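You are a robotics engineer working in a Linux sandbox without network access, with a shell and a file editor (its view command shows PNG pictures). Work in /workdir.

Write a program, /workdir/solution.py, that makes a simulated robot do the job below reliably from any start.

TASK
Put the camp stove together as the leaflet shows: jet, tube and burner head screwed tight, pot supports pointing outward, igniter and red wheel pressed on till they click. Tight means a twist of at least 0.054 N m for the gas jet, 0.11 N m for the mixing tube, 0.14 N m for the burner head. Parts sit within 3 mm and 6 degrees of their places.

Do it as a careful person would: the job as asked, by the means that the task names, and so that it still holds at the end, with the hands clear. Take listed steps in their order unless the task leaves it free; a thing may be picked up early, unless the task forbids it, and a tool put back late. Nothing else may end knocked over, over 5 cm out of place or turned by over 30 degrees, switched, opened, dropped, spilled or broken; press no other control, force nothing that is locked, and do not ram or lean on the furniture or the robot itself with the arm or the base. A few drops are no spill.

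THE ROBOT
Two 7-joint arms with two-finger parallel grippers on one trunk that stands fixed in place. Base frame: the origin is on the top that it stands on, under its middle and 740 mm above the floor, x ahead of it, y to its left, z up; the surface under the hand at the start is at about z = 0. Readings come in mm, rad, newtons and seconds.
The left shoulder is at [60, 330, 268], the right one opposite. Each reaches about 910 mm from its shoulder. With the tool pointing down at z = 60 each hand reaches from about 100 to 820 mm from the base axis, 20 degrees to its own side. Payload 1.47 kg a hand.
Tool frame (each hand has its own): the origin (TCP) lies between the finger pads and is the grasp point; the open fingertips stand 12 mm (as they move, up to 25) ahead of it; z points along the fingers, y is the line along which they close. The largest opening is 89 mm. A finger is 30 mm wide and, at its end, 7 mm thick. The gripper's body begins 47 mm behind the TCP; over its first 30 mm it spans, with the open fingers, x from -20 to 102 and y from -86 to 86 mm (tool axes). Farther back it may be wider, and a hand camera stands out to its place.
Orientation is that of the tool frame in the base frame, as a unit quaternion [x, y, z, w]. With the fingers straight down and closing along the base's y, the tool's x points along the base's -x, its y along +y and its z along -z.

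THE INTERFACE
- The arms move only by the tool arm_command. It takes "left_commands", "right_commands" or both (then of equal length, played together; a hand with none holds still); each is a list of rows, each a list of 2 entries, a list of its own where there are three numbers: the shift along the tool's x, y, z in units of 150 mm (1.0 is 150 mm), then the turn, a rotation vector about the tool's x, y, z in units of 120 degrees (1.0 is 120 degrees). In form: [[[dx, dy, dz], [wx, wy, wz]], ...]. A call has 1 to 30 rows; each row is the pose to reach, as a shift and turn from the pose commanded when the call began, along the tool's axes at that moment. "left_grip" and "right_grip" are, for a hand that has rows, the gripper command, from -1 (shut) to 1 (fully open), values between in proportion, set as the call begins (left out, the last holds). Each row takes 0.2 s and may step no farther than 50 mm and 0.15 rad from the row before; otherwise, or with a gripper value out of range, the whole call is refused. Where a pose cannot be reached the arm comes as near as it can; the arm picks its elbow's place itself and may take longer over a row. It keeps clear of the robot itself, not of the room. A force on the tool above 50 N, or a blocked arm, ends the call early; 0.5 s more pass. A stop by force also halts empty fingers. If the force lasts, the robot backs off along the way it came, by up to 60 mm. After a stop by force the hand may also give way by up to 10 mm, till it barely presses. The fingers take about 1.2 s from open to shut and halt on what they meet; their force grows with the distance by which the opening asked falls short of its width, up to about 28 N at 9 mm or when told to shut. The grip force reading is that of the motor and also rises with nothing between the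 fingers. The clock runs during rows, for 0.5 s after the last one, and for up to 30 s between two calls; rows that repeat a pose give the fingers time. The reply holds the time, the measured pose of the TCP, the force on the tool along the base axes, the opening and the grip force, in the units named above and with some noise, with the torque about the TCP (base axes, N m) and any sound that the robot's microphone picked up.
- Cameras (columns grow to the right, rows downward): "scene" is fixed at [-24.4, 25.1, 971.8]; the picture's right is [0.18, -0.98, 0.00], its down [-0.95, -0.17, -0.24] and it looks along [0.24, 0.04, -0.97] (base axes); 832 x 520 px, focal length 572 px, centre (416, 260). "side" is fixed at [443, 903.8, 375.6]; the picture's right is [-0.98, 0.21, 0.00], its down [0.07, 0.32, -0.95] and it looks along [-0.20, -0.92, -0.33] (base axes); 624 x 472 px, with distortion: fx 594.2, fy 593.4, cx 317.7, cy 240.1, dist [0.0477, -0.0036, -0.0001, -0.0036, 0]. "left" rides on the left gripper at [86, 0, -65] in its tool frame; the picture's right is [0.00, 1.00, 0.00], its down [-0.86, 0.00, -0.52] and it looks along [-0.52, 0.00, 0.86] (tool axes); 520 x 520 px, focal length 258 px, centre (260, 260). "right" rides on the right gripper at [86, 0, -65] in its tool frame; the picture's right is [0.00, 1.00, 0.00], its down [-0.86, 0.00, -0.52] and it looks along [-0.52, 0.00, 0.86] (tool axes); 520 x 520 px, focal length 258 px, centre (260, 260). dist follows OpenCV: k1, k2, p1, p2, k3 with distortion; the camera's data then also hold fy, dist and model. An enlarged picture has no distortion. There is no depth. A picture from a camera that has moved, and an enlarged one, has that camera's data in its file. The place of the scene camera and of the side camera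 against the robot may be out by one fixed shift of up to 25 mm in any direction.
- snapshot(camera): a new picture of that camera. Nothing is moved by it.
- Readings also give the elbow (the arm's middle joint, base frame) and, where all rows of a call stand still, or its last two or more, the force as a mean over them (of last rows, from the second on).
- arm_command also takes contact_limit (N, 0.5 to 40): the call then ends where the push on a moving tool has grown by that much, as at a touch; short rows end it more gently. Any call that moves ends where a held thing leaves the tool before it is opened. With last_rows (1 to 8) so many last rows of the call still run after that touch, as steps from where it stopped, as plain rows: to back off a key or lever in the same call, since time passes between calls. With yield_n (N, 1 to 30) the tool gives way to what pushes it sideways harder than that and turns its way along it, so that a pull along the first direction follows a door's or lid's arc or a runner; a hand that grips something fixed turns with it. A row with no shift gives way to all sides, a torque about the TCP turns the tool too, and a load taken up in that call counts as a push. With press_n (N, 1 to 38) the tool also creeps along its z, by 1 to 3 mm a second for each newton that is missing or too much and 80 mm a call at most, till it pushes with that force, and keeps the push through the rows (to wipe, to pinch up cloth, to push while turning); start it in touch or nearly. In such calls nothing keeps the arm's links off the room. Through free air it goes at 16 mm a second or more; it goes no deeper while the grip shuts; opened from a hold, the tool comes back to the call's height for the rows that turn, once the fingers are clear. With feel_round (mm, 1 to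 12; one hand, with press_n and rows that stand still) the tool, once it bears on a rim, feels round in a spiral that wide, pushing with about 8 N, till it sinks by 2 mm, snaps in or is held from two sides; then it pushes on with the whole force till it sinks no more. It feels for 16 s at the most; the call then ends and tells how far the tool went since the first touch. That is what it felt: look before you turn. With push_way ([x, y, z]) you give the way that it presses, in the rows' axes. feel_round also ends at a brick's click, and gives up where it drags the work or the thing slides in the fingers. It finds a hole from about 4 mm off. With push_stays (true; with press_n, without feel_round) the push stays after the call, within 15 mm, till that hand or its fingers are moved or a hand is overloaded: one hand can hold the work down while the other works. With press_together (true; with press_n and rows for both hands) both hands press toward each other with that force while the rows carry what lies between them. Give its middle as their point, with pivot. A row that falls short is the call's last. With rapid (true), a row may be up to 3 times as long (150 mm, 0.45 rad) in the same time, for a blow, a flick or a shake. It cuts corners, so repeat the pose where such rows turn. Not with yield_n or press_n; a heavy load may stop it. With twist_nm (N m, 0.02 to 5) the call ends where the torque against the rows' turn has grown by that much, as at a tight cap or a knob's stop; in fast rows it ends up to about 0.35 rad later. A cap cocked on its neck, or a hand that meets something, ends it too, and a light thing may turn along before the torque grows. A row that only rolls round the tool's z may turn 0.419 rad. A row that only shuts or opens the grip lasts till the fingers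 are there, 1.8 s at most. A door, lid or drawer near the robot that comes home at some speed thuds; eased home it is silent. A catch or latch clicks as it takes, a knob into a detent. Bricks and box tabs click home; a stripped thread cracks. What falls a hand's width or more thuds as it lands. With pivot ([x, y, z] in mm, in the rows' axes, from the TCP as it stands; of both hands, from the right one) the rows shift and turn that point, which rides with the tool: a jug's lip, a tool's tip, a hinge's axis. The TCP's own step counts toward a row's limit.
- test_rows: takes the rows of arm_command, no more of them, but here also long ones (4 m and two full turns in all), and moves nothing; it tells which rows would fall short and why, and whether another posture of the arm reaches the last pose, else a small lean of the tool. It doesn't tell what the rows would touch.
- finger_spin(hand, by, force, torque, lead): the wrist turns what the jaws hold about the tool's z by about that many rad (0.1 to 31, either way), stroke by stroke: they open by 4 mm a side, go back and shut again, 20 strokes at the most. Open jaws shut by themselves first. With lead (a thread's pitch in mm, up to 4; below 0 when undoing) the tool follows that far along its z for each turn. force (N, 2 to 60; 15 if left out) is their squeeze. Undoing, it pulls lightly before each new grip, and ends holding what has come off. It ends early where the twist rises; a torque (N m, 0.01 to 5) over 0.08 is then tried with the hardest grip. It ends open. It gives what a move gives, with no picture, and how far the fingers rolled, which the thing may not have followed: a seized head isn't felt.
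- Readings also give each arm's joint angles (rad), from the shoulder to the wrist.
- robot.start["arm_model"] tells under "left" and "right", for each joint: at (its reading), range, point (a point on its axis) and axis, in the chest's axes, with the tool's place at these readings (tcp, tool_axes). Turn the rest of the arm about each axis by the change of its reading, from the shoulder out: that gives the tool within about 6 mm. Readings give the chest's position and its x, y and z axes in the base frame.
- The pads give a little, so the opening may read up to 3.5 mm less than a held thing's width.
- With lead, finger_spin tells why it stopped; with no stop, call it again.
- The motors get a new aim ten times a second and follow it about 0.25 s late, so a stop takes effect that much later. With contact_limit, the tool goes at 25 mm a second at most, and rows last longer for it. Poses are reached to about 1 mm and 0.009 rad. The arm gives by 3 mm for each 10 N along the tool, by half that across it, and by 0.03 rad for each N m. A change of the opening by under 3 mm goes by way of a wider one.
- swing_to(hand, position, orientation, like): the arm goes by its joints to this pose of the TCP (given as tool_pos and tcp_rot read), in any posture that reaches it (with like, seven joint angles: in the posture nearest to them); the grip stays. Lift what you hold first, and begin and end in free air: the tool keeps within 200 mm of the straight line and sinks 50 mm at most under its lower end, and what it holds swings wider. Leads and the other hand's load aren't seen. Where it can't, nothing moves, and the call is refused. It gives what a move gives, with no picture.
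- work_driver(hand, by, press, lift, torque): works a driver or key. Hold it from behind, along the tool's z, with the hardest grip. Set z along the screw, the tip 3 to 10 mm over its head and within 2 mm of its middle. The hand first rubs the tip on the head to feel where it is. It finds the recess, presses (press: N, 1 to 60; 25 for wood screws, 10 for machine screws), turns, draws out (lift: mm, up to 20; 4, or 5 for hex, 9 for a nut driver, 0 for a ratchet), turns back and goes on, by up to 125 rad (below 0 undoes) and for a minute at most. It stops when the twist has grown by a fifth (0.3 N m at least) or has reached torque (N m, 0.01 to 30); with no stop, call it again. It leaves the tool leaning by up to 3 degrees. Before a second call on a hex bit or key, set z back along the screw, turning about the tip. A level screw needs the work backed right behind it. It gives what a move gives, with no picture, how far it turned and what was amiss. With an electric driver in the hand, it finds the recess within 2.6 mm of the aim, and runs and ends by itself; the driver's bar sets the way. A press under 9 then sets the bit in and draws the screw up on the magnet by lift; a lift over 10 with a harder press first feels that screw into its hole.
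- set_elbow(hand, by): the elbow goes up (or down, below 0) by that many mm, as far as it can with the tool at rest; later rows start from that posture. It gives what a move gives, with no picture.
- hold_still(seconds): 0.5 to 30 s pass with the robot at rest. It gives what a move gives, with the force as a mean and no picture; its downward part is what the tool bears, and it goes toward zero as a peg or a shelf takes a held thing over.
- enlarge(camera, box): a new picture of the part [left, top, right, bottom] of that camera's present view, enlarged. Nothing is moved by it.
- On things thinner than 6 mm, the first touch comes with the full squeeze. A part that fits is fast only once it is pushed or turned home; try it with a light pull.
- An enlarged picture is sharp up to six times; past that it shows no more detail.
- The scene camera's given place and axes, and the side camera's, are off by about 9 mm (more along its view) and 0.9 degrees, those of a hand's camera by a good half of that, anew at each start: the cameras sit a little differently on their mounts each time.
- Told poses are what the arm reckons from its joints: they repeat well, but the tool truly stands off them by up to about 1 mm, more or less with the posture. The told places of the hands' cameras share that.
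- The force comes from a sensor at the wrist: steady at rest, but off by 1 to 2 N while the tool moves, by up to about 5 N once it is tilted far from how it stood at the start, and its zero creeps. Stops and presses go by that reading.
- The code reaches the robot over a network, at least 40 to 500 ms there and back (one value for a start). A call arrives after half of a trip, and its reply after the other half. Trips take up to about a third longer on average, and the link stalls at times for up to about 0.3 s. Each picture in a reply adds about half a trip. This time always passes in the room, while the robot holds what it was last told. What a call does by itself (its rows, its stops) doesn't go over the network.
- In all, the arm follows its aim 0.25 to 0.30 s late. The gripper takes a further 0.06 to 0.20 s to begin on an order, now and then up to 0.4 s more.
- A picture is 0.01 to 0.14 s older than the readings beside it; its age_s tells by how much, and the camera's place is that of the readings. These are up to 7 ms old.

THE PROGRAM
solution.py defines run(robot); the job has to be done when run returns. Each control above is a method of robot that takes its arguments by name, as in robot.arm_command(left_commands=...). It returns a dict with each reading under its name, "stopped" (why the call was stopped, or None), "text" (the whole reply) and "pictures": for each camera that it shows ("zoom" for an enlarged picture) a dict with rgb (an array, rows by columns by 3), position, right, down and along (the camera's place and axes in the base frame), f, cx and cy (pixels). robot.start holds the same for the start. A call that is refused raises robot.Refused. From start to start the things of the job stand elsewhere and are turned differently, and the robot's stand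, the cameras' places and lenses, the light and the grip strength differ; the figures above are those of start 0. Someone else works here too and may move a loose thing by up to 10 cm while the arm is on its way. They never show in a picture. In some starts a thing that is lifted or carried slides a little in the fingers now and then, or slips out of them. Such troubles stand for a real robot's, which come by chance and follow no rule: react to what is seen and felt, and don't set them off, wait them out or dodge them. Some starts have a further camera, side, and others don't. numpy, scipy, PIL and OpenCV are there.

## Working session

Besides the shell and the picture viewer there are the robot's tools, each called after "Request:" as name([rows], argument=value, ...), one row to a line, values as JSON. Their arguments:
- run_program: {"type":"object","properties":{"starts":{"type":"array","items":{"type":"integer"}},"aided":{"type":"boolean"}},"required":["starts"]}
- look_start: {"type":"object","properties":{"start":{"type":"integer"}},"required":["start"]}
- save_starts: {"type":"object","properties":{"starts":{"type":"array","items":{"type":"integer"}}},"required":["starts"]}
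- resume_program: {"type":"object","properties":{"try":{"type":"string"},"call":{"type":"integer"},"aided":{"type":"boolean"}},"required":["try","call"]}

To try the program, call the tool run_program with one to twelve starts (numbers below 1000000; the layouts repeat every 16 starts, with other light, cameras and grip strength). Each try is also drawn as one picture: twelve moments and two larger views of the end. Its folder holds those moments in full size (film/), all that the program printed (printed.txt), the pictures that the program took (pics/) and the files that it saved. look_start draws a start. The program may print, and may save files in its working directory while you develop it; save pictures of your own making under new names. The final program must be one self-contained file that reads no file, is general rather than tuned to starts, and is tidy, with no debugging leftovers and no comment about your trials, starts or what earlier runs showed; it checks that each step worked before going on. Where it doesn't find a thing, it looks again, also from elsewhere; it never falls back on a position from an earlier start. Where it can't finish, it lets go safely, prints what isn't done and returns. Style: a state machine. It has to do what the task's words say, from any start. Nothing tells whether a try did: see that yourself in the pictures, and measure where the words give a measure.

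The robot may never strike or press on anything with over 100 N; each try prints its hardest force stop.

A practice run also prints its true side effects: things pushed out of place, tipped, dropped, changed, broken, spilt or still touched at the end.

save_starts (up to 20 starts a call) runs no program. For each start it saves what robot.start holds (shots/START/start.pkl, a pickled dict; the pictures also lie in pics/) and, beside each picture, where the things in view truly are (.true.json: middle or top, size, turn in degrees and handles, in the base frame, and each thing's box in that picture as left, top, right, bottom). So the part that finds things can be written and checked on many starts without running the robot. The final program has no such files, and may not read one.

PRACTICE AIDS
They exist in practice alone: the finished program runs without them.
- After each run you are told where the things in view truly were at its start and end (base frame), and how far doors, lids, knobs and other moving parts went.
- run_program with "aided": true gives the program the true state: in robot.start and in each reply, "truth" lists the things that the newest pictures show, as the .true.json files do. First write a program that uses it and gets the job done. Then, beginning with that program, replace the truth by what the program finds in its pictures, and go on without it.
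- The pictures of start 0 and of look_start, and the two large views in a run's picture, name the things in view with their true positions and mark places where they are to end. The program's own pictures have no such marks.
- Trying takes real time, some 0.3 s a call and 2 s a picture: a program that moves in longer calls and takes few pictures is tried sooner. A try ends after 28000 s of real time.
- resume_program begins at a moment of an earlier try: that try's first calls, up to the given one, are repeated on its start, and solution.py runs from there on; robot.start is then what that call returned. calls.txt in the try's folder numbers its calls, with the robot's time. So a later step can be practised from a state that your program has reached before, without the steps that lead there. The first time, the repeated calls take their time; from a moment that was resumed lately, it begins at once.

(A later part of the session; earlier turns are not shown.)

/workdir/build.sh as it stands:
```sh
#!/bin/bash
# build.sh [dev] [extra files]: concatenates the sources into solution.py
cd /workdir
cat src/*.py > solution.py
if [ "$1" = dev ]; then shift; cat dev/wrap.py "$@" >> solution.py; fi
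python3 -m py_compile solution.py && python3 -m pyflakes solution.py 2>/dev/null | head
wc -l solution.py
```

```bash
cd /workdir; cat src/d_find.py src/f_table.py; cat dev/t_drop.py
```

```text
# ---------------------------------------------------------------- finding things on the table

@dataclass
class Sighting:
    pose: Pose
    score: float


def table_grid(centre, radius, gap):
    steps = np.arange(-radius, radius + gap / 2, gap)
    x, y = np.meshgrid(centre[0] + steps, centre[1] + steps)
    return np.dstack([x, y, np.zeros_like(x)])


def colour_peaks(view, kind, area):
    """Places that show the kind's colour with bare table around, as (score, pose)."""
    inner, outer, height = kind.patch
    gap = max(2.0, outer / 7)
    grid = table_grid(*area, gap)
    match = view.likeness(kind.colour, kind.slack) * (1 - view.bare)
    inside = view.read(np.where(view.explained, 0, match), grid + UP * height, 0.1)
    around = view.read(np.where(view.explained, np.maximum(view.bare, 0.7), view.bare), grid + UP * height, 0.6)
    best, turned = np.zeros(inside.shape), np.zeros(inside.shape)
    for yaw in np.arange(0, math.pi, 12 * DEG) if kind.length else [0.0]:
        cells = table_grid((0, 0), math.ceil((kind.border + kind.length + 10) / gap) * gap, gap)
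        x, y, _ = np.moveaxis(Pose.turn(z=-yaw)(cells), -1, 0)
        r = np.hypot(x, (np.abs(y) - kind.length).clip(0))
        means = [cv2.filter2D(image, -1, mask / mask.sum()) for image, mask in (
            (inside, (r >= inner) & (r <= outer)), (around, (r >= kind.border) & (r <= kind.border + 10)))]
        score = means[0] * means[1] ** 3
        turned[score > best] = yaw
        best = np.maximum(best, score)
    return [(score, Pose.flat(*grid[k], turned[k])) for score, k in peaks(best, grid, kind.border + kind.length + 10)]


def peaks(scores, grid, apart, count=3):
    for _ in range(count):
        k = np.unravel_index(scores.argmax(), scores.shape)
        if scores[k] > 0.08:
            yield scores[k], k
        scores = np.where(np.linalg.norm(grid - grid[k], axis=-1) < apart, 0, scores)


def sightings(view, kind, area, blockers=()):
    found = []
    for score, place in colour_peaks(view, kind, area):
        if found and score < 0.4 * found[0].score:
            break
        turns = [Pose.turn(z=a * DEG) for a in (-8, -4, 0, 4, 8)] if kind.length else kind.turns(8 * DEG)
        pose, quality = locate(kind.solids, [place @ turn for turn in turns], view, 5 + 0.1 * kind.border + 0.2 * kind.length,
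                               (8, 8, 0, 0, 0, 0.3 * bool(kind.period)), blockers, steps=6)
        found.append(Sighting(pose, math.sqrt(score) * quality))
    return found


def sightings_of_fallen(view, kind, area):
    """The same for a part that may lie any way up, and against other things."""
    gap = 2.0
    grid = table_grid(*area, gap) + UP * kind.width / 2
    match = np.where(view.covered, 0, view.likeness(kind.colour, np.multiply(kind.slack, 1.3)) * (1 - view.bare))
    r = np.linalg.norm(table_grid((0, 0), math.ceil(kind.size / gap / 2 + 10) * gap, gap), axis=-1)
    inside, around = (cv2.filter2D(image, -1, mask / mask.sum()) for image, mask in (
        (view.read(match, grid), r <= (kind.size / 3 if kind is SUPPORT else kind.width / 2)),
        (view.read(np.maximum(view.bare, view.explained), grid, 0.8), (r > kind.size / 2 + 8) & (r < kind.size / 2 + 20))))
    found = []
    for score, k in peaks(inside * around ** 3, grid, kind.size):
        if found and score < 0.4 * found[0].score:
            break
        pose, quality = fit_fallen(view, kind, grid[k], 4 + kind.size / 4)
        found.append(Sighting(pose, math.sqrt(score) * quality))
    return found


def fit_fallen(view, kind, spot, radius, blockers=()):
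    """The pose and quality of the stance that fits best; a part that stays clear of the table lies on something."""
    fits = []
    for tilt, level in product(kind.tilts, (0, 10)):
        pose, quality = locate(kind.solids, [stance.moved(UP * level) for stance in kind.stances(spot, tilt)], view, radius,
                               (5, 5, 5, 0.12, 0.12, 0.3 * bool(kind.period)), blockers, steps=8)
        fits.append((quality + 0.04 * ((tilt == 0) + (level == 0)), pose, quality))
    _, pose, quality = max(fits, key=lambda fit: fit[0])
    if pose.axis[2] > math.cos(6 * DEG):
        pose = Pose.flat(*pose.p, pose.yaw)
    clearance = pose(kind.cloud)[:, 2].min()
    if clearance < 4:
        sight = pose(kind.middle) - view.camera.p
        pose = pose.moved(-sight * clearance / sight[2])
    return pose, quality


def sight_leaflet(view):
    """The leaflet, told by paper just inside its board's outline and bare table just outside."""
    paper = view.likeness(LEAFLET.colour, LEAFLET.slack) - view.bare
    left, right, _, top = np.array(BOARD, float)
    up = unit(top - left)
    rim = [(point, up) for point in ticks(left, right, 30)[1:-1]]
    rim += [(corner + up * height, unit(other - corner)) for corner, other in ((left, right), (right, left))
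            for height in ticks(15, 200, 25)]
    points, inward = (np.array(values) for values in zip(*rim))
    grid = table_grid(*WORK_AREA, 12).reshape(-1, 3)
    fits = []
    for yaw in np.arange(0, math.tau, 3 * DEG):
        turn = Pose.turn(z=yaw)
        across, behind, _ = ((grid - WORK_AREA[0]) @ turn.R).T
        places = grid[(behind > 50) & (behind < 550) & (np.abs(across) < 400), None]
        score = np.mean(view.read(paper, places + turn(points + 12 * inward))
                        - view.read(paper, places + turn(points - 12 * inward)), 1) / 2
        fits.append(Sighting(turn.moved(places[score.argmax(), 0]), score.max()))
    best = max(fits, key=lambda fit: fit.score)
    best.pose, _ = locate(LEAFLET.solids, [best.pose @ Pose.turn(z=a * DEG) for a in (-2, 0, 2)], view, 12,
                          (10, 10, 0, 0, 0, 0.05), steps=6)
    return best


# ---------------------------------------------------------------- where everything is

def column(centre, radius, bottom, top):
    return Lathe([(radius, bottom), (radius, top), (0, top)], at=centre).surface(18)


CAMERA_POST = [column((0, 0), 50, 0, 80), box(-60, 67, -24, 24, 78, 107).surface(12)]


@dataclass(eq=False)
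class Thing:
    kind: Kind
    place: Pose = None      # relative to what it is on; None while it has not been found
    on: object = None       # the base, the rest or an arm; None on the table
    done: bool = False
    disturbed: bool = False     # it has dropped or been pushed, so it may not stand upright
    measured: bool = False      # of the base: it has been seen from close by and from all sides
    last_yaw: float = None      # how it was turned when it went missing

    @property
    def pose(self):
        return self.on.pose @ self.place if self.on else self.place

    @property
    def known(self):
        return self.place is not None and (not isinstance(self.on, Thing) or self.on.known)

    @property
    def middle(self):
        return self.pose(self.kind.middle)

    @property
    def cloud(self):
        return self.pose(self.kind.cloud)

    @property
    def shape(self):
        return self.kind.solids, self.pose

    @property
    def fallen(self):
        return self.pose.axis[2] < math.cos(STEEP)

    @property
    def held_steeply(self):
        """Whether the hand that holds it has to lean far over to hold it upright."""
        return lean_of(self.place.inverse()) > STEEP

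    def put(self, place, on=None):
        self.place, self.on = place, on

    def lose(self):
        self.last_yaw = self.pose.yaw if self.known else self.last_yaw
        self.put(None)
        self.disturbed = bool(self.kind.tilts)


class Table:
    def __init__(self, arms):
        self.arms = arms
        self.base, self.rest, self.leaflet = Thing(BASE), Thing(REST), Thing(LEAFLET)
        supports = [Thing(SUPPORT, slot @ LEAN_IN_SLOT, self.rest) for slot in SLOTS]
        plainest_first = [Thing(kind) for kind in (PEG_BLOCK, HEAD, GUARD, WHEEL, COLLAR, TUBE, IGNITER, JET)]
        self.things = [self.leaflet, self.base, self.rest, *plainest_first, *supports]
        self.fixtures = CAMERA_POST + [
            np.vstack([column(arm.shoulder, 64, 0, 12), column(arm.shoulder, 45, 0, 300)]) for arm in arms
        ] + [column(arm.shoulder - (75, 0, 0), 25, 0, 50) for arm in arms]

    def on(self, holder):
        return [thing for thing in self.things if thing.on is holder and thing.known]

    def other(self, arm):
        return self.arms[arm is self.arms[0]]

    def missing(self):
        return [thing for thing in self.things if thing.place is None]

    def obstacles(self, arm, near, but=None, radius=260):
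        """Points of everything near a place that the arm's hand has to keep off."""
        clouds = [thing.cloud for thing in self.things if thing.known and thing is not but and thing.on is not arm]
        cloud = np.vstack([*clouds, *self.fixtures, self.backdrop(), column(self.other(arm).parking.p, 75, 440, 700)])
        return cloud[np.linalg.norm((cloud - near)[:, :2], axis=1) < radius]

    def backdrop(self):
        """Points of the leaflet, and of the wall that may stand right behind it."""
        wall = [(x, 105, z) for x in ticks(-900, 900, 50) for z in ticks(100, 700, 50)]
        return self.leaflet.pose(np.vstack([LEAFLET.cloud, wall])) if self.leaflet.known else np.zeros((0, 3))

    def blockers(self, arm, thing):
        """What may hide a thing from the arm's camera."""
        return [arm.fingers()] + [other.shape for other in self.things if other is not thing and other.known
                                  and other is not self.leaflet and span(other.pose.p - thing.pose.p) < 130]

    def explain_robot(self, view):
        for cloud in self.fixtures:
            view.explain(cloud)
        for arm in self.arms:
            clouds = arm.hand_clouds() + [thing.cloud for thing in self.on(arm)]
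            if np.linalg.norm(view.camera.p - arm.pose(CAMERA_MOUNT.p)) < 50:
                for cloud in clouds:
                    view.explain(cloud)
            else:
                view.explain(np.vstack([*clouds, arm.pose(rectangle(60, 110, -20, 20, -47))]), margin=45)

    def update(self, view, area, only_missing=False):
        """Finds the things that stand in the area anew, and gives those that were seen."""
        self.explain_robot(view)
        seen = []
        for thing in self.things:
            if thing is self.leaflet:
                self.update_leaflet(view, area, only_missing)
            elif thing.on is None:
                wanted = not thing.known or not only_missing and span(thing.pose.p - area[0]) < area[1]
                if wanted and self.update_thing(thing, view, area):
                    seen.append(thing)
            for shown in ([thing] + self.on(thing) if thing.known and thing.on is None else []):
                view.explain(shown.cloud, flat=shown.kind in (REST, PEG_BLOCK))
        return seen

    def update_thing(self, thing, view, area):
        def expected(sighting):
            return thing.known and span(sighting.pose.p - thing.pose.p) < 25

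        def merit(sighting):
            return sighting.score + 0.15 * expected(sighting) + 0.1 * (thing is self.base)

        found = sightings(view, thing.kind, area) if thing.kind.patch else []
        found += sightings_of_fallen(view, thing.kind, area) if thing.disturbed else []
        best = max((sighting for sighting in found if self.may_hold(sighting.pose.p)), key=merit, default=None)
        if best is None or merit(best) < 0.38:
            return False
        if thing is self.base and thing.measured and expected(best):
            return True
        if thing is self.rest or thing.measured:
            best.pose = self.way_round(thing, best.pose, view)
        thing.place = best.pose
        return True

    def may_hold(self, point):
        """Whether a place is within an arm's reach and before the wall."""
        return (min(span(point - arm.shoulder) for arm in self.arms) < 780
                and (not self.leaflet.known or self.leaflet.pose.inverse()(point)[1] < 105))

    def way_round(self, holder, pose, view):
        """Of the turns in which the base or the rest looks much the same, the one that fits best."""
        yaw = holder.pose.yaw if holder.known else holder.last_yaw

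        def merit(candidate):
            parts = [(thing.kind.solids, candidate @ thing.place) for thing in self.things if thing.on is holder]
            qualities = [refine(holder.kind.solids, candidate, view, (1, 1, 0, 0, 0, 0.01))[1]]
            qualities += [refine(*part, view, (2, 2, 0, 0, 0, 0), reaches=(3, 3))[1] / len(parts) for part in parts]
            return sum(qualities) + (0 if yaw is None else 0.1 * math.cos(candidate.yaw - yaw))

        return max((pose @ Pose.turn(z=a * DEG) for a in range(0, 360, 90 if holder is self.base else 180)), key=merit)

    def update_leaflet(self, view, area, only_missing):
        if not self.leaflet.known:
            sighting = sight_leaflet(view)
            self.leaflet.place = sighting.pose if sighting.score > 0.6 else None
        elif not only_missing and np.linalg.norm(self.leaflet.cloud - area[0], axis=1).min() < area[1]:
            pose, quality = locate(LEAFLET.solids, [self.leaflet.pose], view, 14, (3, 10, 0, 0, 0, 0.01), steps=8)
            if quality > 0.6:
                self.leaflet.place = pose

    def shift(self, by):
        for thing in self.on(None):
            thing.place = thing.place.moved(by)


exec(open('/workdir/dev/w.py').read())
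KIND={k.name:k for k in ORDER}; ims=[]
for s in map(int,sys.argv[1:]):
    arms,tb=truthworld(s)
    scene=load(sorted(glob.glob(f'runs/022_start{s}/pics/*_scene.png'))[1])
    for r in json.load(open(f'runs/022_start{s}/drops.json')):
        t=r['truth']; kind=KIND[t['name']]
        pass
        part=[x for x in tb.things if x.kind is kind][0]; part.lose(); c=np.array(t['centre']); o=f"{s} {kind.name[-6:]:6} z{c[2]:.0f} tilt {t['tilt']:3}"
        for k,l in enumerate(r['looks']):
            t0=time.time(); v=View(cv2.imread(f"runs/022_start{s}/{l['name']}.png")[...,::-1].copy(),Pose.step(np.array(l['camera'])),l['f'],*l['c'])
            arm=arms[l['side']=='right']; setpose(arm,Pose.step(np.array(l['tool'])))
            if k==0:
                for th in tb.things:
                    if th.known and th is not part: v.explain(th.cloud)
                tb.explain_robot(v); f=sightings(v,kind,(c*(1,1,0),150)) if kind.patch else []; g=sightings_of_fallen(v,kind,(c*(1,1,0),150))
                o+=' | up '+' '.join(f'{x.score:.2f}@{span(x.pose.p-c):.0f}' for x in f)+' | any '+' '.join(f'{x.score:.2f}@{span(x.pose(kind.middle)-c):.0f}/{angle_between(x.pose.axis,UP)/DEG:.0f}' for x in g)
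            else:
                part.put(Pose(c)); pose,q=fit_fallen(v,kind,c+(3,-3,0),9,tb.blockers(arm,part)); part.put(pose)
                o+=f' | close q={q:.2f} err={pose(kind.middle)-c} tilt={angle_between(pose.axis,UP)/DEG:.0f}'
                ims.append(cv2.resize(draw(v,[(kind.solids,pose,())]),(200,200),interpolation=cv2.INTER_AREA))
                pk=Planner(tb).best_pick([part],arm); o+=' NOPICK' if pk is None else f' pick {pk.cost:.0f} lean {lean_of(pk.tool)/DEG:.0f}'
                setpose(arm,arm.parking)
                if pk and part.fallen and kind is not SUPPORT:
                    a=pk.arm; setpose(a,pk.tool); a.readings[a.side+'_gripper_width']=pk.width; part.put(pk.tool.inverse()@part.pose,a)
                    tg=Planner(tb).best_seat(part,a,part.place) or Planner(tb).best_stopover(part,a,scene)
                    o+=' NOSPOT' if not tg else f' w={pk.width:.0f} -> cost {tg.cost:.0f} at {tg.pose.p} tilt {angle_between(tg.pose.axis,UP)/DEG:.0f} lean {lean_of(tg.pose@part.place.inverse())/DEG:.0f} {"base" if tg.holder else ""}'
                    part.put(pose); setpose(a,a.parking)
        print(o,'%.1fs'%(time.time()-t0),flush=True)
```

```bash
cd /workdir; cat src/e_arm.py; cat dev/wrap.py; cat dev/lg.sh
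```

```text
# ---------------------------------------------------------------- one arm with its gripper and camera

FLIP = Pose.turn(x=math.pi)
FULL_OPENING = 88.9
STEEP = 40 * DEG        # a hand that leans by less counts as pointing down
CAMERA_TILT = math.atan2(0.5177, 0.8556)
CAMERA_MOUNT = Pose((86, 0, -65)) @ Pose.turn(y=-CAMERA_TILT) @ Pose.turn(z=90 * DEG)


class Blocked(Exception):
    """A move was refused, fell short or met something."""


class Struck(Blocked):
    """A move was stopped by a hard knock."""


class Lost(Exception):
    """The part is no longer in the fingers."""


def downward(point, yaw):
    return Pose.flat(*point, yaw) @ FLIP


def hand_yaw(tool):
    return bearing(tool.R[:, 1]) + 90 * DEG


def lean_of(tool):
    return angle_between(tool.axis, -UP)


def fingertips(opening):
    """How far ahead of the TCP the fingertips stand; they swing on links."""
    return math.sqrt(55 ** 2 - (opening / 2 - 9) ** 2) - 29.9


def hand_prisms(opening):
    """The room that the hand takes: rows of least and most x, least and most |y| and most z, open toward the wrist."""
    tip, side = fingertips(opening), opening / 2
    return np.array([(-15, 15, side, side + 8, tip), (-16, 16, side, side + 15, tip - 18),
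                     (-19, 19, side, side + 43, tip - 38), (-20, 20, 0, 45, -47), (-45, 45, 0, 66, -77),
                     (60, 104, 0, 18, -47), (-70, 70, 0, 70, -170)])


def hand_heights(tool, opening):
    """How high over the table each piece of a hand is, for a hand that leans about its y."""
    x0, x1, _, _, z1 = hand_prisms(opening).T
    return tool.p[2] + np.minimum(x0 * tool.R[2, 0], x1 * tool.R[2, 0]) + z1 * tool.R[2, 2]


def hand_gaps(tool, opening, cloud):
    """The distance between each piece of the hand at this pose and a cloud of points."""
    x, y, z = tool.inverse()(cloud).T
    x0, x1, y0, y1, z1 = hand_prisms(opening).T[..., None]
    outside = [np.maximum(x0 - x, x - x1), np.maximum(y0 - np.abs(y), np.abs(y) - y1), z - z1]
    return np.sqrt(sum(d.clip(0) ** 2 for d in outside).min(1, initial=60 ** 2))


class Arm:
    def __init__(self, robot, side, readings):
        self.robot, self.side, self.readings = robot, side, readings
        self.outward = 1 if side == "left" else -1
        self.shoulder = np.array(robot.start["arm_model"][side]["point"][0]) * (1, 1, 0)
        self.aim = self.pose
        self.mount = CAMERA_MOUNT
        self.load = None
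        self.sounds = ""
        self.squeezing = False
        self.park_at(self.polar(self.pose)[1] + self.outward * 25 * DEG)

    def park_at(self, azimuth):
        self.parking = self.at_polar(240, azimuth, 480, -self.outward * 90 * DEG)
        self.parked = False

    def park_away_from(self, point):
        while span(self.parking.p - point) < 240 and self.outward * self.polar(self.parking)[1] < 80 * DEG:
            self.park_at(self.polar(self.parking)[1] + self.outward * 10 * DEG)

    def reading(self, name):
        return self.readings[f"{self.side}_{name}"]

    @property
    def pose(self):
        return Pose(self.reading("tool_pos"), Rotation.from_quat(self.reading("tcp_rot")).as_matrix())

    @property
    def opening(self):
        return self.reading("gripper_width")

    @property
    def twist(self):
        """The torque against a clockwise turn of the hand that points down."""
        return self.reading("wrist_torque")[2]

    def polar(self, tool):
        """Radius, azimuth and height about the shoulder, and the hand's yaw from the azimuth."""
        offset = tool.p - self.shoulder
        return np.array([span(offset), bearing(offset), offset[2], wrap(hand_yaw(tool) - bearing(offset))])

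    def at_polar(self, radius, azimuth, height, roll):
        return downward(self.shoulder + heading(azimuth) * radius + UP * height, azimuth + roll)

    def posture(self, tool):
        """The joint angles with the elbow upright, and the distance from shoulder to wrist."""
        upper, fore = 297.7, 351.2
        flange = tool((0, 0, -247)) - self.shoulder - 268 * UP
        hinge = unit(np.cross(UP, flange))
        for _ in range(6):
            offset = unit(np.cross(tool.axis, hinge))
            wrist = flange - 76 * offset
            azimuth, stretch = bearing(wrist), np.linalg.norm(wrist)
            bend = math.acos(np.clip((stretch ** 2 - upper ** 2 - fore ** 2) / (2 * upper * fore), -1, 1))
            lift = angle_between(unit(wrist), UP) - math.atan2(fore * math.sin(bend), upper + fore * math.cos(bend))
            lift, bend = lift - 0.1773, bend + 0.3998
            across = heading(azimuth + 90 * DEG)
            forearm = heading(azimuth) * math.sin(lift + bend) + UP * math.cos(lift + bend)
            square = np.cross(forearm, tool.axis)
            hinge = unit(hinge * 0.2 + square * math.copysign(1, square @ across + 0.5))
        joints = [-azimuth, lift, 0, bend, -turn_about(forearm, across, hinge), turn_about(hinge, forearm, tool.axis),
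                  -turn_about(tool.axis, offset, tool.R[:, 0])]
        return np.multiply(joints, [self.outward, 1] * 3 + [self.outward]), stretch

    def reaches(self, tool):
        radius, _, _, roll = self.polar(tool)
        flange = span(tool((0, 0, -247)) - self.shoulder)
        if flange < (192 if abs(roll) < 135 * DEG else 215) or radius < min(145, 100 + abs(roll) / DEG):
            return False
        joints, stretch = self.posture(tool)
        return stretch <= 634 and (lean_of(tool) < STEEP or joints[5] > 45 * DEG and abs(joints[6]) < 168 * DEG)

    def call(self, control, **arguments):
        try:
            reply = getattr(self.robot, control)(**arguments)
        except self.robot.Refused as refusal:
            raise Blocked(f"{control} was refused: {refusal}")
        self.readings.update(reply)
        self.sounds += "".join(line for line in reply["text"].splitlines() if line.startswith("heard"))
        return reply["stopped"] or ""

    def distance_to(self, goal):
        return np.linalg.norm((goal.inverse() @ self.pose).vector() * (1, 1, 1, 70, 70, 70))

    def check_move(self, trouble):
        if self.distance_to(self.aim) > 3:
            self.aim = self.pose
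        if self.load and self.opening < 1:
            raise Lost(f"the {self.load.kind.name} has left the fingers")
        if trouble:
            raise (Struck if "passed its limit" in trouble else Blocked)(trouble)

    def follow(self, path, opening=None, **options):
        """Plays the poses as rows. Tells whether the touch or twist asked for in the options ended them."""
        if opening is not None:
            options[f"{self.side}_grip"] = float(np.clip(2 * opening / FULL_OPENING - 1, -1, 1))
        for first in range(0, len(path), 30):
            start, poses = self.aim, path[first:first + 30]
            steps = [(start.inverse() @ pose).vector() for pose in poses]
            rows = [[(step[:3] / 150).tolist(), (step[3:] / (120 * DEG)).tolist()] for step in steps]
            stop = self.call("arm_command", **{f"{self.side}_commands": rows}, **options)
            touched = "as much as was asked" in stop
            if touched:
                way = unit(poses[-1].p - start.p)
                self.aim = Pose(start.p + way * ((self.pose.p - start.p) @ way), self.pose.R)
            else:
                self.aim = self.pose if stop or "press_n" in options else poses[-1]
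            asked_for = touched or "torque grew" in stop
            self.check_move("" if asked_for else stop)
            if asked_for:
                return True
        return False

    def line(self, goal, step=45, **options):
        for tolerance in (3, 7):
            start = self.aim
            way = (start.inverse() @ goal).vector()
            count = max(1, math.ceil(max(np.linalg.norm(way[:3]) / step, np.linalg.norm(way[3:]) / 0.13)))
            touched = self.follow([start @ Pose.step(way * (k + 1) / count) for k in range(count)], **options)
            if touched or self.distance_to(goal) <= tolerance:
                return touched
        raise Blocked("the arm fell short")

    def roll(self, angle, step=0.41, pause=0, **options):
        """Turns about the tool's axis; clockwise from above is positive."""
        count = max(1, math.ceil(abs(angle) / step))
        turns = [0] * pause + [angle * (k + 1) / count for k in range(count)]
        return self.follow([self.aim @ Pose.turn(z=turn) for turn in turns], **options)

    def stay(self, rows=1, **options):
        self.follow([self.aim] * rows, **options)

    def set_fingers(self, opening):
        if opening > 0:
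            self.load = None
        self.stay(opening=opening)
        self.aim = self.pose if self.squeezing else self.aim
        self.squeezing = opening == 0

    def centre_on(self, point):
        """Takes out the sideways error with which the arm has come to rest over a point."""
        for _ in range(2):
            error = (point - self.pose.p) * (1, 1, 0)
            if span(error) < 0.5:
                break
            self.follow([self.aim.moved(error)] * 2)

    def swing(self, goal):
        self.parked = False
        stop = self.call("swing_to", hand=self.side, position=goal.p.tolist(),
                         orientation=Rotation.from_matrix(goal.R).as_quat().tolist(), like=self.posture(goal)[0].clip(-3, 3).tolist())
        self.aim = self.pose if stop else goal
        self.check_move(stop)

    def look(self, point, size):
        """A picture, from rest, of a patch of about this size around a point."""
        self.stay()
        camera = self.pose @ self.mount
        x, y, depth = camera.inverse()(point)
        scale = 257.7 / max(depth, 20)
        half = int(np.clip(scale * size / 2, 44, 260))
        u, v = (int(np.clip(260 + scale * offset, half, 520 - half)) for offset in (x, y))
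        reply = self.robot.enlarge(camera=self.side, box=[u - half, v - half, u + half, v + half])
        return View.of(reply["pictures"]["zoom"], camera)

    def fingers(self):
        """The fingers, as something that hides things from the camera."""
        tip, side = fingertips(self.opening), self.opening / 2
        return [box(-15.5, 15.5, y, y + 13, tip - 70, tip + 0.5) for y in (side, -side - 13)], self.pose

    def hand_clouds(self):
        tip, side = fingertips(self.opening), self.opening / 2
        return [self.pose(rectangle(-17, 17, y * side, y * (side + 14), tip + 2)
                          + rectangle(-22, 22, y * (side - 10), y * (side + 50), -47)) for y in (1, -1)] + [
            self.pose(rectangle(-45, 30, -90, 90, -47) + rectangle(-70, 30, -70, 70, -300))]




# ================= development logging (not part of the final program)
import builtins, time as _time, traceback as _tb
np.set_printoptions(precision=1, suppress=True, linewidth=220)
_LOG = open("log.txt", "w")
_S = dict(n=0, clock=0, truth=[], pic=0, job=None)
def _log(*a):
    builtins.print(*a, file=_LOG); _LOG.flush()
def print(*a):
    builtins.print(f"[{_S['n']}]", *a); _log("PRINT", *a)
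class _Robot:
    def __init__(self, r):
        self._r = r; self.start = r.start; self.Refused = r.Refused; self.last = dict(r.start)
    def __getattr__(self, name):
        def call(**kw):
            if _S['n'] > 1300: raise RuntimeError("call limit")
            try:
                rep = getattr(self._r, name)(**kw)
            except self._r.Refused as e:
                _S['n'] += 1
                _log(f"  {_S['n']} {name} REFUSED {e} {kw if name!='arm_command' else ''}"); raise
            _S['n'] += 1
            self.last.update(rep)
            if rep.get("truth"): _S['truth'] = rep["truth"]
            if name in ("enlarge", "snapshot"): return rep
            side = kw.get("hand") or ("left" if "left_commands" in kw else "right")
            g = lambda k: self.last[f"{side}_{k}"]
            R = Rotation.from_quat(g("tcp_rot")).as_matrix()
            opts = {k.replace(side + "_", ""): (len(v) if k.endswith("commands") else round(v, 2) if isinstance(v, float) else v) for k, v in kw.items() if k not in ("hand", "position", "orientation", "like")}
            heard = [l for l in rep["text"].splitlines() if l.startswith("heard")]
            _log(f"  {_S['n']} t={self.last['clock']:.0f} {side[0]} {name[:5]} {' '.join(f'{k[:5]}={v}' for k, v in opts.items())} p={np.array(g('tool_pos'))} yaw={math.degrees(bearing(R[:,0])):.0f} tilt={math.degrees(angle_between(R[:,2],-UP)):.1f} F={np.array(g('contact_force'))} Tz={g('wrist_torque')[2]:.3f} w={g('gripper_width')} j7={math.degrees(g('joint angles')[6]):.0f} j3={math.degrees(g('joint angles')[2]):.0f} {(rep['stopped'] or '')[:90]} {heard or ''}")
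            return rep
        return call
def _wrap_state(name):
    f = getattr(Job, name)
    def g(self):
        _log(f"== {name.upper()} {self.part.kind.name if self.part else ''} effort={self.effort}")
        t = _time.process_time()
        try:
            return f(self)
        finally:
            _log(f"   (cpu {_time.process_time()-t:.1f})")
    setattr(Job, name, g)
for _st in State:
    if hasattr(Job, _st.name.lower()): _wrap_state(_st.name.lower())
def _truth_for(kind, pose):
    ts = [t for t in _S['truth'] if t.get('name') == kind.name]
    if not ts: return ""
    mid = pose(kind.middle)
    t = min(ts, key=lambda t: np.linalg.norm(np.array(t.get('centre', t.get('top'))) - mid))
    return f" ERR={mid - np.array(t.get('centre', t.get('top')))}"
_KINDS = [BASE, REST, PEG_BLOCK, LEAFLET, *dict.fromkeys(ORDER)]
def _save(view, items, tag):
    im = view.rgb[..., ::-1].copy()
    for solids, pose, bl in items:
        for u in view.project(pose(outline(solids, pose, view, bl, 5)[0])):
            cv2.circle(im, (int(round(u[0])), int(round(u[1]))), 1, (0, 255, 0), -1)
    cv2.imwrite(f"ov_{_S['n']:03d}_{tag}.jpg", im, [cv2.IMWRITE_JPEG_QUALITY, 80])
_locate = locate
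def locate(solids, poses, view, radius, spread, blockers=(), **kw):
    pose, q = _locate(solids, poses, view, radius, spread, blockers, **kw)
    if kw.get("steps", 16) > 8:
        kind = next(k for k in _KINDS if k.solids is solids)
        _log(f"   [{_S['n']}] fit {kind.name} q={q:.2f} p={pose.p} yaw={pose.yaw/DEG:.1f} tilt={angle_between(pose.axis, UP)/DEG:.1f} moved={pose.p-poses[0].p}{_truth_for(kind, pose)}")
        _save(view, [(solids, pose, blockers)], kind.name.split()[-1])
    return pose, q
_update = Table.update
def _upd(self, view, area, only_missing=False):
    seen = _update(self, view, area, only_missing)
    _log(f"   [{_S['n']}] seen: " + "; ".join(f"{t.kind.name} {t.pose.p[:2]}{_truth_for(t.kind, t.pose)}" for t in seen), "| missing:", [t.kind.name for t in self.missing()])
    _save(view, [(t.kind.solids, t.pose, ()) for t in self.things if t.known], "table")
    return seen
Table.update = _upd
_plan_pick = Job.plan_pick
def _pp(self, parts):
    _plan_pick(self, parts)
    a, t = self.pick.arm, self.pick.tool
    r = a.polar(t)
    _log(f"   pick {self.part.kind.name} {a.side} cost={self.pick.cost:.1f} p={t.p} r={r[0]:.0f} roll={r[3]/DEG:.0f} lean={angle_between(t.axis,-UP)/DEG:.0f}")
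Job.plan_pick = _pp
def run(robot):
    job = _S['job'] = Job(_Robot(robot))
    try:
        job.run()
    except Exception:
        _log(_tb.format_exc()); builtins.print(_tb.format_exc())
    builtins.print("clock", job.robot.last["clock"], "calls", _S['n'])
#!/bin/bash
# lg.sh run from to : log lines between two call numbers, without the rest-before-look rows
awk -v a=$2 -v b=$3 '{ if ($1 ~ /^[0-9]+$/) n=$1; if (n>=a && n<=b) print }' /workdir/runs/$1/log.txt | grep -v '(cpu' | grep -v 'arm_c comma=1 p=' | sed -e 's/arm_c comma=/n/' -e 's/stopped in row/STOP/' -e 's/(left hand): //; s/(right hand): //' -e 's/the force on the tool changed.*/touch/; s/the torque grew by.*/twist/' -e 's/  */ /g' -e 's/\[ /[/g' | cut -c1-${4:-190}
```

```bash
cd /workdir; cat src/c_vision.py; ./build.sh dev; bash dev/lg.sh 024_start103 335 365
```

```text
# ---------------------------------------------------------------- fitting a shape to the edges in a picture

WORK_AREA = (np.array([300.0, 0.0, 0.0]), 680)


class View:
    def __init__(self, rgb, camera, f, cx, cy):
        self.rgb, self.camera, self.f = rgb, camera, f
        self.centre = np.array([cx, cy]) - 0.5
        self.size = np.array(rgb.shape[1::-1])
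        self.explained, self.covered = np.zeros((2, *rgb.shape[:2]), np.uint8)

    @staticmethod
    def of(picture, camera=None):
        axes = Rotation.from_matrix(np.c_[picture["right"], picture["down"], picture["along"]]).as_matrix()
        return View(np.asarray(picture["rgb"]), camera or Pose(picture["position"], axes),
                    picture["f"], picture["cx"], picture["cy"])

    @cached_property
    def tone(self):
        return cv2.GaussianBlur(np.sqrt(self.rgb.astype(np.float32) / 255), (0, 0), 0.9)

    @cached_property
    def slopes(self):
        return [cv2.Sobel(self.tone, cv2.CV_32F, dx, 1 - dx) / 8 for dx in (1, 0)]

    @cached_property
    def colour(self):
        """The picture's colours relative to the wooden table's, which takes out the light and the colour cast."""
        red, green, blue = cv2.split(np.log(cv2.GaussianBlur(self.rgb.astype(np.float32), (0, 0), 0.7) + 6))
        colour = np.dstack([red - green, green - blue, green])
        rows, columns = np.mgrid[0:self.size[1]:4, 0:self.size[0]:4].reshape(2, -1)
        some = colour[rows, columns]
        rays = np.c_[np.c_[columns, rows] - self.centre, np.full(len(rows), self.f)] @ self.camera.R.T
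        spots = self.camera.p + rays * self.camera.p[2] / np.maximum(-rays[:, 2:], 1e-3)
        wooden = (np.abs(some[:, 0] - 0.16) < 0.16) & (np.abs(some[:, 1] - 0.36) < 0.22) & (some[:, 2] > 4.2)
        weights = (wooden + 1e-6) / (1 + (np.linalg.norm(spots - WORK_AREA[0], axis=1) / 300) ** 6)
        return colour - [weighted_median(channel, weights) for channel in some.T]

    @cached_property
    def bare(self):
        return self.likeness((0, 0, -0.1), (0.07, 0.12, 0.8))

    def likeness(self, colour, slack):
        return np.exp(-np.sum(((self.colour - colour) / slack) ** 2, -1) ** 2 / 2).astype(np.float32)

    def explain(self, points, margin=0.0, flat=False):
        """Marks the part of the picture that a known thing takes up; on a flat one a dropped part may yet lie."""
        points = points[(points - self.camera.p) @ self.camera.axis > 10]
        if len(points):
            hull = cv2.convexHull(self.project(points).clip(-1e4, 1e4).astype(np.int32))
            for mask in [self.explained] if flat else [self.explained, self.covered]:
                cv2.fillConvexPoly(mask, hull, 1)
                cv2.polylines(mask, [hull], True, 1, 3 + int(min(2 * margin * self.scale(points.mean(0)), 200)))

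    def shrunk(self, factor):
        size = np.round(self.size * factor).astype(int)
        factor = size[0] / self.size[0]
        rgb = cv2.resize(self.rgb, tuple(size), interpolation=cv2.INTER_AREA)
        return View(rgb, self.camera, self.f * factor, *((self.centre + 0.5) * factor))

    def project(self, points):
        local = (np.asarray(points, float) - self.camera.p) @ self.camera.R
        return self.centre + self.f * local[..., :2] / np.maximum(local[..., 2:], 1e-3)

    def scale(self, point):
        return self.f / max((point - self.camera.p) @ self.camera.axis, 1.0)

    def contains(self, pixels, margin=0):
        return np.all((pixels > margin) & (pixels < self.size - 1 - margin), -1)

    def read(self, image, points, outside=0.0):
        """The values of a one-channel image at points in the room."""
        pixels = self.project(points)
        return np.where(self.contains(pixels), sample(image, pixels), outside)


def weighted_median(values, weights):
    order = values.argsort()
    return values[order[np.searchsorted(weights[order].cumsum(), weights.sum() / 2)]]


def sample(image, pixels):
    flat = pixels.reshape(-1, pixels.shape[-2], 2).astype(np.float32)
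    out = cv2.remap(image, flat, None, cv2.INTER_LINEAR, borderMode=cv2.BORDER_REPLICATE)
    return out.reshape(pixels.shape[:-1] + image.shape[2:])


def outline(solids, pose, view, blockers=(), gap=7.0):
    """Points and directions of the edges that show; blockers are (solids, pose) of what may stand before them."""
    eye = pose.inverse()(view.camera.p)
    edges = [solid.edges(eye, gap / min(view.scale(pose.p), 20)) for solid in solids]
    points, tangents = (np.vstack(column) for column in zip(*edges))
    keep = view.contains(view.project(pose(points)), 3)
    points, tangents = points[keep], tangents[keep]
    for others, place in [(solids, pose), *blockers]:
        back = place.inverse()
        for solid in others:
            keep = ~solid.hides((back @ pose)(points), back(view.camera.p))
            points, tangents = points[keep], tangents[keep]
    return points, tangents


def edge_normals(view, pose, points, tangents):
    pixels = view.project(pose(points))
    along = unit(view.project(pose(points + 0.1 * tangents)) - pixels)
    return pixels, along, np.c_[-along[:, 1], along[:, 0]]


def nearest_edges(view, pixels, along, normals, reach):
    steps = np.arange(-reach - 1, reach + 2)
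    line = pixels[:, None] + steps[:, None] * normals[:, None]
    profile = sum(sample(view.tone, line + k * along[:, None]) for k in (-2, 0, 2)) / 3
    slope = np.linalg.norm(profile[:, 2:] - profile[:, :-2], axis=2) / 2
    before, here, after = slope[:, :-2], slope[:, 1:-1], slope[:, 2:]
    peaks = np.where((here >= before) & (here > after), here, 0)
    steps = steps[2:-2]
    best = (np.minimum(peaks, 0.03) * np.exp(-0.5 * (steps / (0.6 * reach)) ** 2)).argmax(1)
    a, b, c, peak = (values[np.arange(len(best)), best] for values in (before, here, after, peaks))
    offset = steps[best] + np.clip(0.5 * (a - c) / np.minimum(a - 2 * b + c, -1e-9), -0.5, 0.5)
    return offset, np.clip((peak - 0.003) / 0.007, 0, 1)


def refine(solids, pose, view, spread, blockers=(), reaches=(8, 6, 4, 3, 3)):
    """Moves the pose onto the edges, within the spread of each of its six freedoms; gives the share that matches."""
    spread = np.array(spread, float)
    free = np.flatnonzero(spread)
    start, quality = pose, 0.0
    for reach in reaches:
        points, tangents = outline(solids, pose, view, blockers)
        if len(points) < 8:
            return pose, 0.0
        pixels, along, normals = edge_normals(view, pose, points, tangents)
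        offsets, weights = nearest_edges(view, pixels, along, normals, reach)
        nudged = [view.project((pose @ Pose.step(np.eye(6)[k] * 1e-4))(points)) for k in free]
        rows = np.stack([np.sum((u - pixels) * normals, 1) / 1e-4 for u in nudged], 1)
        stiffness = 9 / spread[free] ** 2
        drift = (start.inverse() @ pose).vector()[free]
        step = np.zeros(6)
        for _ in range(8):
            weight = weights / (1 + ((offsets - rows @ step[free]) / max(0.7, reach / 4)) ** 2)
            step[free] = np.linalg.solve(rows.T @ (rows * weight[:, None]) + np.diag(stiffness),
                                         rows.T @ (weight * offsets) - stiffness * drift)
        pose = pose @ Pose.step(step)
        quality = float(np.mean(weights * (np.abs(offsets - rows @ step[free]) < 1.2)))
    return pose, quality


def edge_score(view, pixels, normals):
    gx, gy = (sample(slope, pixels) for slope in view.slopes)
    across = np.linalg.norm(gx * normals[..., :1] + gy * normals[..., 1:], axis=-1)
    along = np.linalg.norm(gy * normals[..., :1] - gx * normals[..., 1:], axis=-1)
    return (np.tanh((across - along).clip(0) / 0.025) * view.contains(pixels)).mean(-1)


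def search(solids, poses, view, shifts, blockers=(), keep=3):
    """The best few of the poses, each tried at all of the shifts."""
    found = []
    for pose in poses:
        points, tangents = outline(solids, pose, view, blockers, gap=4.0)
        if len(points) < 8:
            continue
        pick = np.linspace(0, len(points) - 1, min(len(points), 250)).astype(int)
        _, _, normals = edge_normals(view, pose, points[pick], tangents[pick])
        score = edge_score(view, view.project(pose(points[pick]) + shifts[:, None]), normals)
        for _ in range(keep):
            k = score.argmax()
            found.append((score[k], pose.moved(shifts[k])))
            score[np.linalg.norm(shifts - shifts[k], axis=1) < 1.5] = -1
    return [pose for _, pose in sorted(found, key=lambda item: -item[0])[:keep]]


def locate(solids, poses, view, radius, spread, blockers=(), along=((1, 0, 0), (0, 1, 0)), steps=16):
    """The pose and quality of the best fit within a radius, along the given ways, of one of the poses."""
    step = max(0.35, radius / steps)
    grid = np.stack(np.meshgrid(*[ticks(-radius, radius, step)] * len(along)), -1).reshape(-1, len(along))
    shifts = grid[np.linalg.norm(grid, axis=1) <= radius] @ np.array(along)
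    coarse = view.shrunk(np.clip(1.3 / (step * view.scale(poses[0].p)), 0.1, 1.0))
    fits = []
    for pose in search(solids, poses, coarse, shifts, blockers):
        pose, _ = refine(solids, pose, coarse, spread, blockers, (4, 3, 3))
        fits.append(refine(solids, pose, view, spread, blockers))
    return max(fits, key=lambda fit: fit[1], default=(poses[0], 0.0))


2061 solution.py
 335 t=502 l swing p=[291.9 390.9 480. ] yaw=-75 tilt=0.3 F=[0.6 -0.6 -0.2] Tz=-0.010 w=25.5 j7=-89 j3=-1 
 336 t=504 r swing p=[210.1 -125.3 199.5] yaw=87 tilt=1.7 F=[0.1 -0.2 0.2] Tz=0.020 w=88.8 j7=-35 j3=1 
 337 t=505 r n1 grip=1.0 p=[210.5 -125.3 199.9] yaw=87 tilt=1.8 F=[0. -0.4 0.2] Tz=0.020 w=88.8 j7=-35 j3=1 
 [339] seen: slotted rest [281.7 -131.2] ERR=[-0.3 -0.2 -0.2]; peg block [341.6 -38.6] ERR=[1.6 -0.6 -0.5] | missing: []
== AIM pot support effort=3
 pick pot support right cost=8.0 p=[210. -125.2 107.4] r=254 roll=32 lean=2
 340 t=508 r n2 grip=-0.48 p=[209.9 -126.5 146.9] yaw=86 tilt=2.0 F=[0. -0.1 0.5] Tz=0.020 w=22.5 j7=-35 j3=1 
 [342] fit slotted rest q=0.94 p=[281.5 -131.3 0. ] yaw=-93.9 tilt=0.0 moved=[-0.3 -0.1 0. ] ERR=[-0.5 -0.3 -0.2]
 [344] fit pot support q=0.84 p=[210.5 -116.9 10. ] yaw=-93.9 tilt=1.9 moved=[0.2 -0. 0. ] ERR=[-0.2 0.1 -1. ]
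 pick pot support right cost=8.0 p=[209.9 -125.1 107.4] r=254 roll=32 lean=2
== GRASP pot support effort=4
 346 t=512 r n3 conta=8 p=[210. -125.5 107.2] yaw=86 tilt=2.0 F=[-0.1 -0.3 0.3] Tz=0.030 w=22.5 j7=-35 j3=1 
 347 t=514 r n1 grip=-1.0 p=[210. -125.6 107.2] yaw=86 tilt=2.0 F=[0.1 -0.4 0.4] Tz=0.030 w=3.2 j7=-35 j3=1 
 348 t=516 r n5 p=[210.2 -125. 137.8] yaw=86 tilt=2.0 F=[0. -0.3 -0.4] Tz=0.020 w=3.2 j7=-35 j3=1 
== CARRY pot support effort=5
 349 t=517 r n3 p=[209.9 -125.7 252.5] yaw=86 tilt=1.9 F=[-0.1 -0.5 -0.1] Tz=0.000 w=3.2 j7=-35 j3=1 
 350 t=519 r swing p=[208.2 80.2 252.4] yaw=35 tilt=0.3 F=[-0.1 -0.2 0.2] Tz=0.010 w=0.0 j7=35 j3=3 stopped the held thing left the tool; the commanded pose is now the measured ['heard: thud
PRINT carry: the pot support has left the fingers
== RECOVER pot support effort=6
 351 t=520 r n1 grip=-0.82 p=[208.2 80.1 252.2] yaw=35 tilt=0.3 F=[-0.2 -0.2 0. ] Tz=0.010 w=8.0 j7=35 j3=3 
 353 t=523 r n1 grip=1.0 p=[208.2 80.2 252.2] yaw=35 tilt=0.3 F=[-0.3 -0.3 -0.2] Tz=0.010 w=88.8 j7=35 j3=3 
 [355] seen: stove base [258.6 113.5] ERR=[-0.4 -1.3 1.4]; peg block [338.4 -38.7] ERR=[-1.6 -0.7 -0.5]; valve wheel [172.3 -12.2] ERR=[-1.7 0.8 -0.2] | missing: ['pot support']
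== NEXT pot support effort=7
== APPROACH pot support effort=8
 pick pot support right cost=9.5 p=[353.4 -135. 107.4] r=352 roll=52 lean=2
 356 t=529 r swing p=[353.2 -136.1 200.1] yaw=86 tilt=2.0 F=[0. -0.3 0.1] Tz=0.010 w=88.8 j7=-55 j3=-0 
 357 t=530 r n1 grip=1.0 p=[353.2 -135.9 200. ] yaw=86 tilt=2.0 F=[0. -0.3 0.2] Tz=0.010 w=88.8 j7=-54 j3=-0 
 [359] seen: slotted rest [282.4 -129.8] ERR=[0.4 1.2 -0.2]; peg block [340.4 -37.2] ERR=[0.4 0.8 -0.5] | missing: ['pot support']
== AIM pot support effort=9
 pick pot support right cost=7.9 p=[354.3 -133.3 107.4] r=354 roll=52 lean=2
 360 t=533 r n2 grip=-0.48 p=[353.7 -134.9 147.1] yaw=86 tilt=2.0 F=[0.2 -0.4 -0.1] Tz=0.020 w=23.2 j7=-55 j3=0 
 [362] fit slotted rest q=0.91 p=[282.1 -130.1 0. ] yaw=-93.9 tilt=0.0 moved=[-0.3 -0.3 0. ] ERR=[0.1 0.9 -0.2]
 [364] fit pot support q=0.98 p=[354.5 -125.4 10. ] yaw=-93.9 tilt=1.9 moved=[-0.1 0. 0. ] ERR=[-0.2 0.6 -1. ]
 pick pot support right cost=7.9 p=[354. -133.7 107.4] r=354 roll=52 lean=2
== GRASP pot support effort=10
```

```bash
cd /workdir; cat dev/x4.py; cat dev/w.py dev/env.py
```

```text
def run(robot):
    import json
    job = _S['job'] = Job(_Robot(robot))
    rng = np.random.default_rng(int(abs(robot.start["left_tool_pos"][0]) * 10))
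    state = State.SURVEY
    while state is not State.APPROACH:
        state = getattr(job, state.name.lower())()
    records = []
    for n in range(11):
        state = job.next()
        try:
            for _ in range(8):
                if state in (State.CARRY, State.INSPECT): break
                state = getattr(job, state.name.lower())()
        except Blocked as e:
            print("blocked", e); job.get_clear()
        if state is not State.CARRY:
            job.waiting()[0].done = True; continue
        arm, part = job.arm, job.part
        try:
            top = arm.aim.at_height(FLYING_GAP + arm.pose.p[2] - part.cloud[:, 2].min())
            arm.line(top)
            way = (job.table.base.pose.p - top.p) * (1, 1, 0)
            if rng.random() < 0.8: 
                t = rng.random()
                with suppress(Blocked): arm.line(top.moved(way * t))
            arm.load = None; part.put(None); part.done = True
            at = arm.aim.p.copy()
            with suppress(Blocked): arm.line(arm.aim.moved(unit(way) * 60), step=20, opening=part.kind.width + 10)
            arm.squeezing = False
            arm.set_fingers(FULL_OPENING)
            job.park(arm)
            before = [t for t in _S['truth'] if t['name'] == part.kind.name]
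            rep = job.robot.snapshot(camera="scene"); 
            ts = [t for t in rep['truth'] if t['name'] == part.kind.name]
            if part.kind is SUPPORT:
                ts = [t for t in ts if abs(t['centre'][2] - 56) > 5 and all(np.linalg.norm(np.subtract(t['centre'], r['truth']['centre'])) > 5 for r in records)]
            if not ts:
                print(part.kind.name, "not in view; dropped at", at); continue
            t = ts[0]; c = np.array(t['centre'], float)
            print(part.kind.name, c, "tilt", t['tilt'], "yaw", t['yaw'], "travelled %.0f" % span(c - at), "from base %.0f" % span(c - job.table.base.pose.p))
            records.append(dict(truth=t, scene=_S['n'], looks=[], base=job.table.base.pose.vector().tolist()))
            if c[2] < -20: continue
            for a in sorted(job.arms, key=lambda a: abs(span(c - a.shoulder) - 400)):
                radius, az, _, _ = a.polar(Pose(c))
                poses = [a.at_polar(radius, az, 70 + c[2], r * DEG) for r in (0, 60, -60, 120, -120)]
                poses = [p for p in poses if job.planner.strain(a, p, 89, job.table.obstacles(a, c)) < 50]
                if not poses: continue
                job.use(a)
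                for z in (200, poses[0].p[2]):
                    job.fly(a, poses[0].at_height(z))
                    v = a.look(c, 360 if z == 200 else 1.2 * part.kind.size + 24)
                    name = f"drop_{len(records)}_{int(z)}"
                    cv2.imwrite(name + ".png", v.rgb[..., ::-1])
                    records[-1]['looks'].append(dict(name=name, camera=v.camera.vector().tolist(), f=v.f, c=(v.centre + .5).tolist(), tool=a.pose.vector().tolist(), side=a.side))
                break
        except Blocked as e:
            print("blocked", e); job.get_clear()
    json.dump(records, open("drops.json", "w"))
    for a in job.arms: job.park(a)
exec(open('/workdir/dev/env.py').read())
class Fake:
    def __init__(s,st): s.start=pickle.load(open(f'/workdir/shots/{st}/start.pkl','rb'))
def setpose(a,P): a.readings[a.side+'_tool_pos']=P.p; a.readings[a.side+'_tcp_rot']=Rotation.from_matrix(P.R).as_quat(); a.aim=P
def world(s,parked=True):
    r=Fake(s); rd=dict(r.start); arms=[Arm(r,h,rd) for h in('left','right')]
    if parked:
        for a in arms: setpose(a,a.parking)
    return arms,Table(arms)
def truthworld(s):
    arms,tb=world(s); t=T(s)
    for th in tb.things:
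        if th.on is None: th.place=true_pose(t[th.kind.name][0])
    return arms,tb
import sys,json,pickle,glob,os,time
sys.path.insert(0,'/workdir/dev'); from truth import things
exec(''.join(open(f).read() for f in sorted(glob.glob('/workdir/src/*.py'))))
np.set_printoptions(precision=2,suppress=True,linewidth=200)
def load(f):
    f=f.replace('.png',''); j=json.load(open(f+'.json')); j['rgb']=cv2.imread(f+'.png')[...,::-1].copy(); return View.of(j)
def T(s):
    o={}
    for t in things(s%16): o.setdefault(t['name'],[]).append(t)
    return o
def true_pose(t):
    c=np.array(t['centre'],float); a=math.radians(t['yaw'])
    if t['name']=='stove base': a-=math.pi/2; c=c-15.3*heading(a)
    if t['name']=='gas jet': a-=math.pi/2
    return Pose.flat(c[0],c[1],0,a)
def draw(v,items,name=None,scale=1):
    im=cv2.resize(np.clip(v.rgb[...,::-1]*1.1,0,255).astype(np.uint8),None,fx=scale,fy=scale)
    for solids,pose,bl in items:
        for u in v.project(pose(outline(solids,pose,v,bl,3/scale)[0])): im[int(round((u[1]+.5)*scale-.5)),int(round((u[0]+.5)*scale-.5))]=(0,255,0)
    if name: cv2.imwrite(name,im)
    return im
STARTS=[1,2,3,4,5,6,7,9,11,13,14,15]
```

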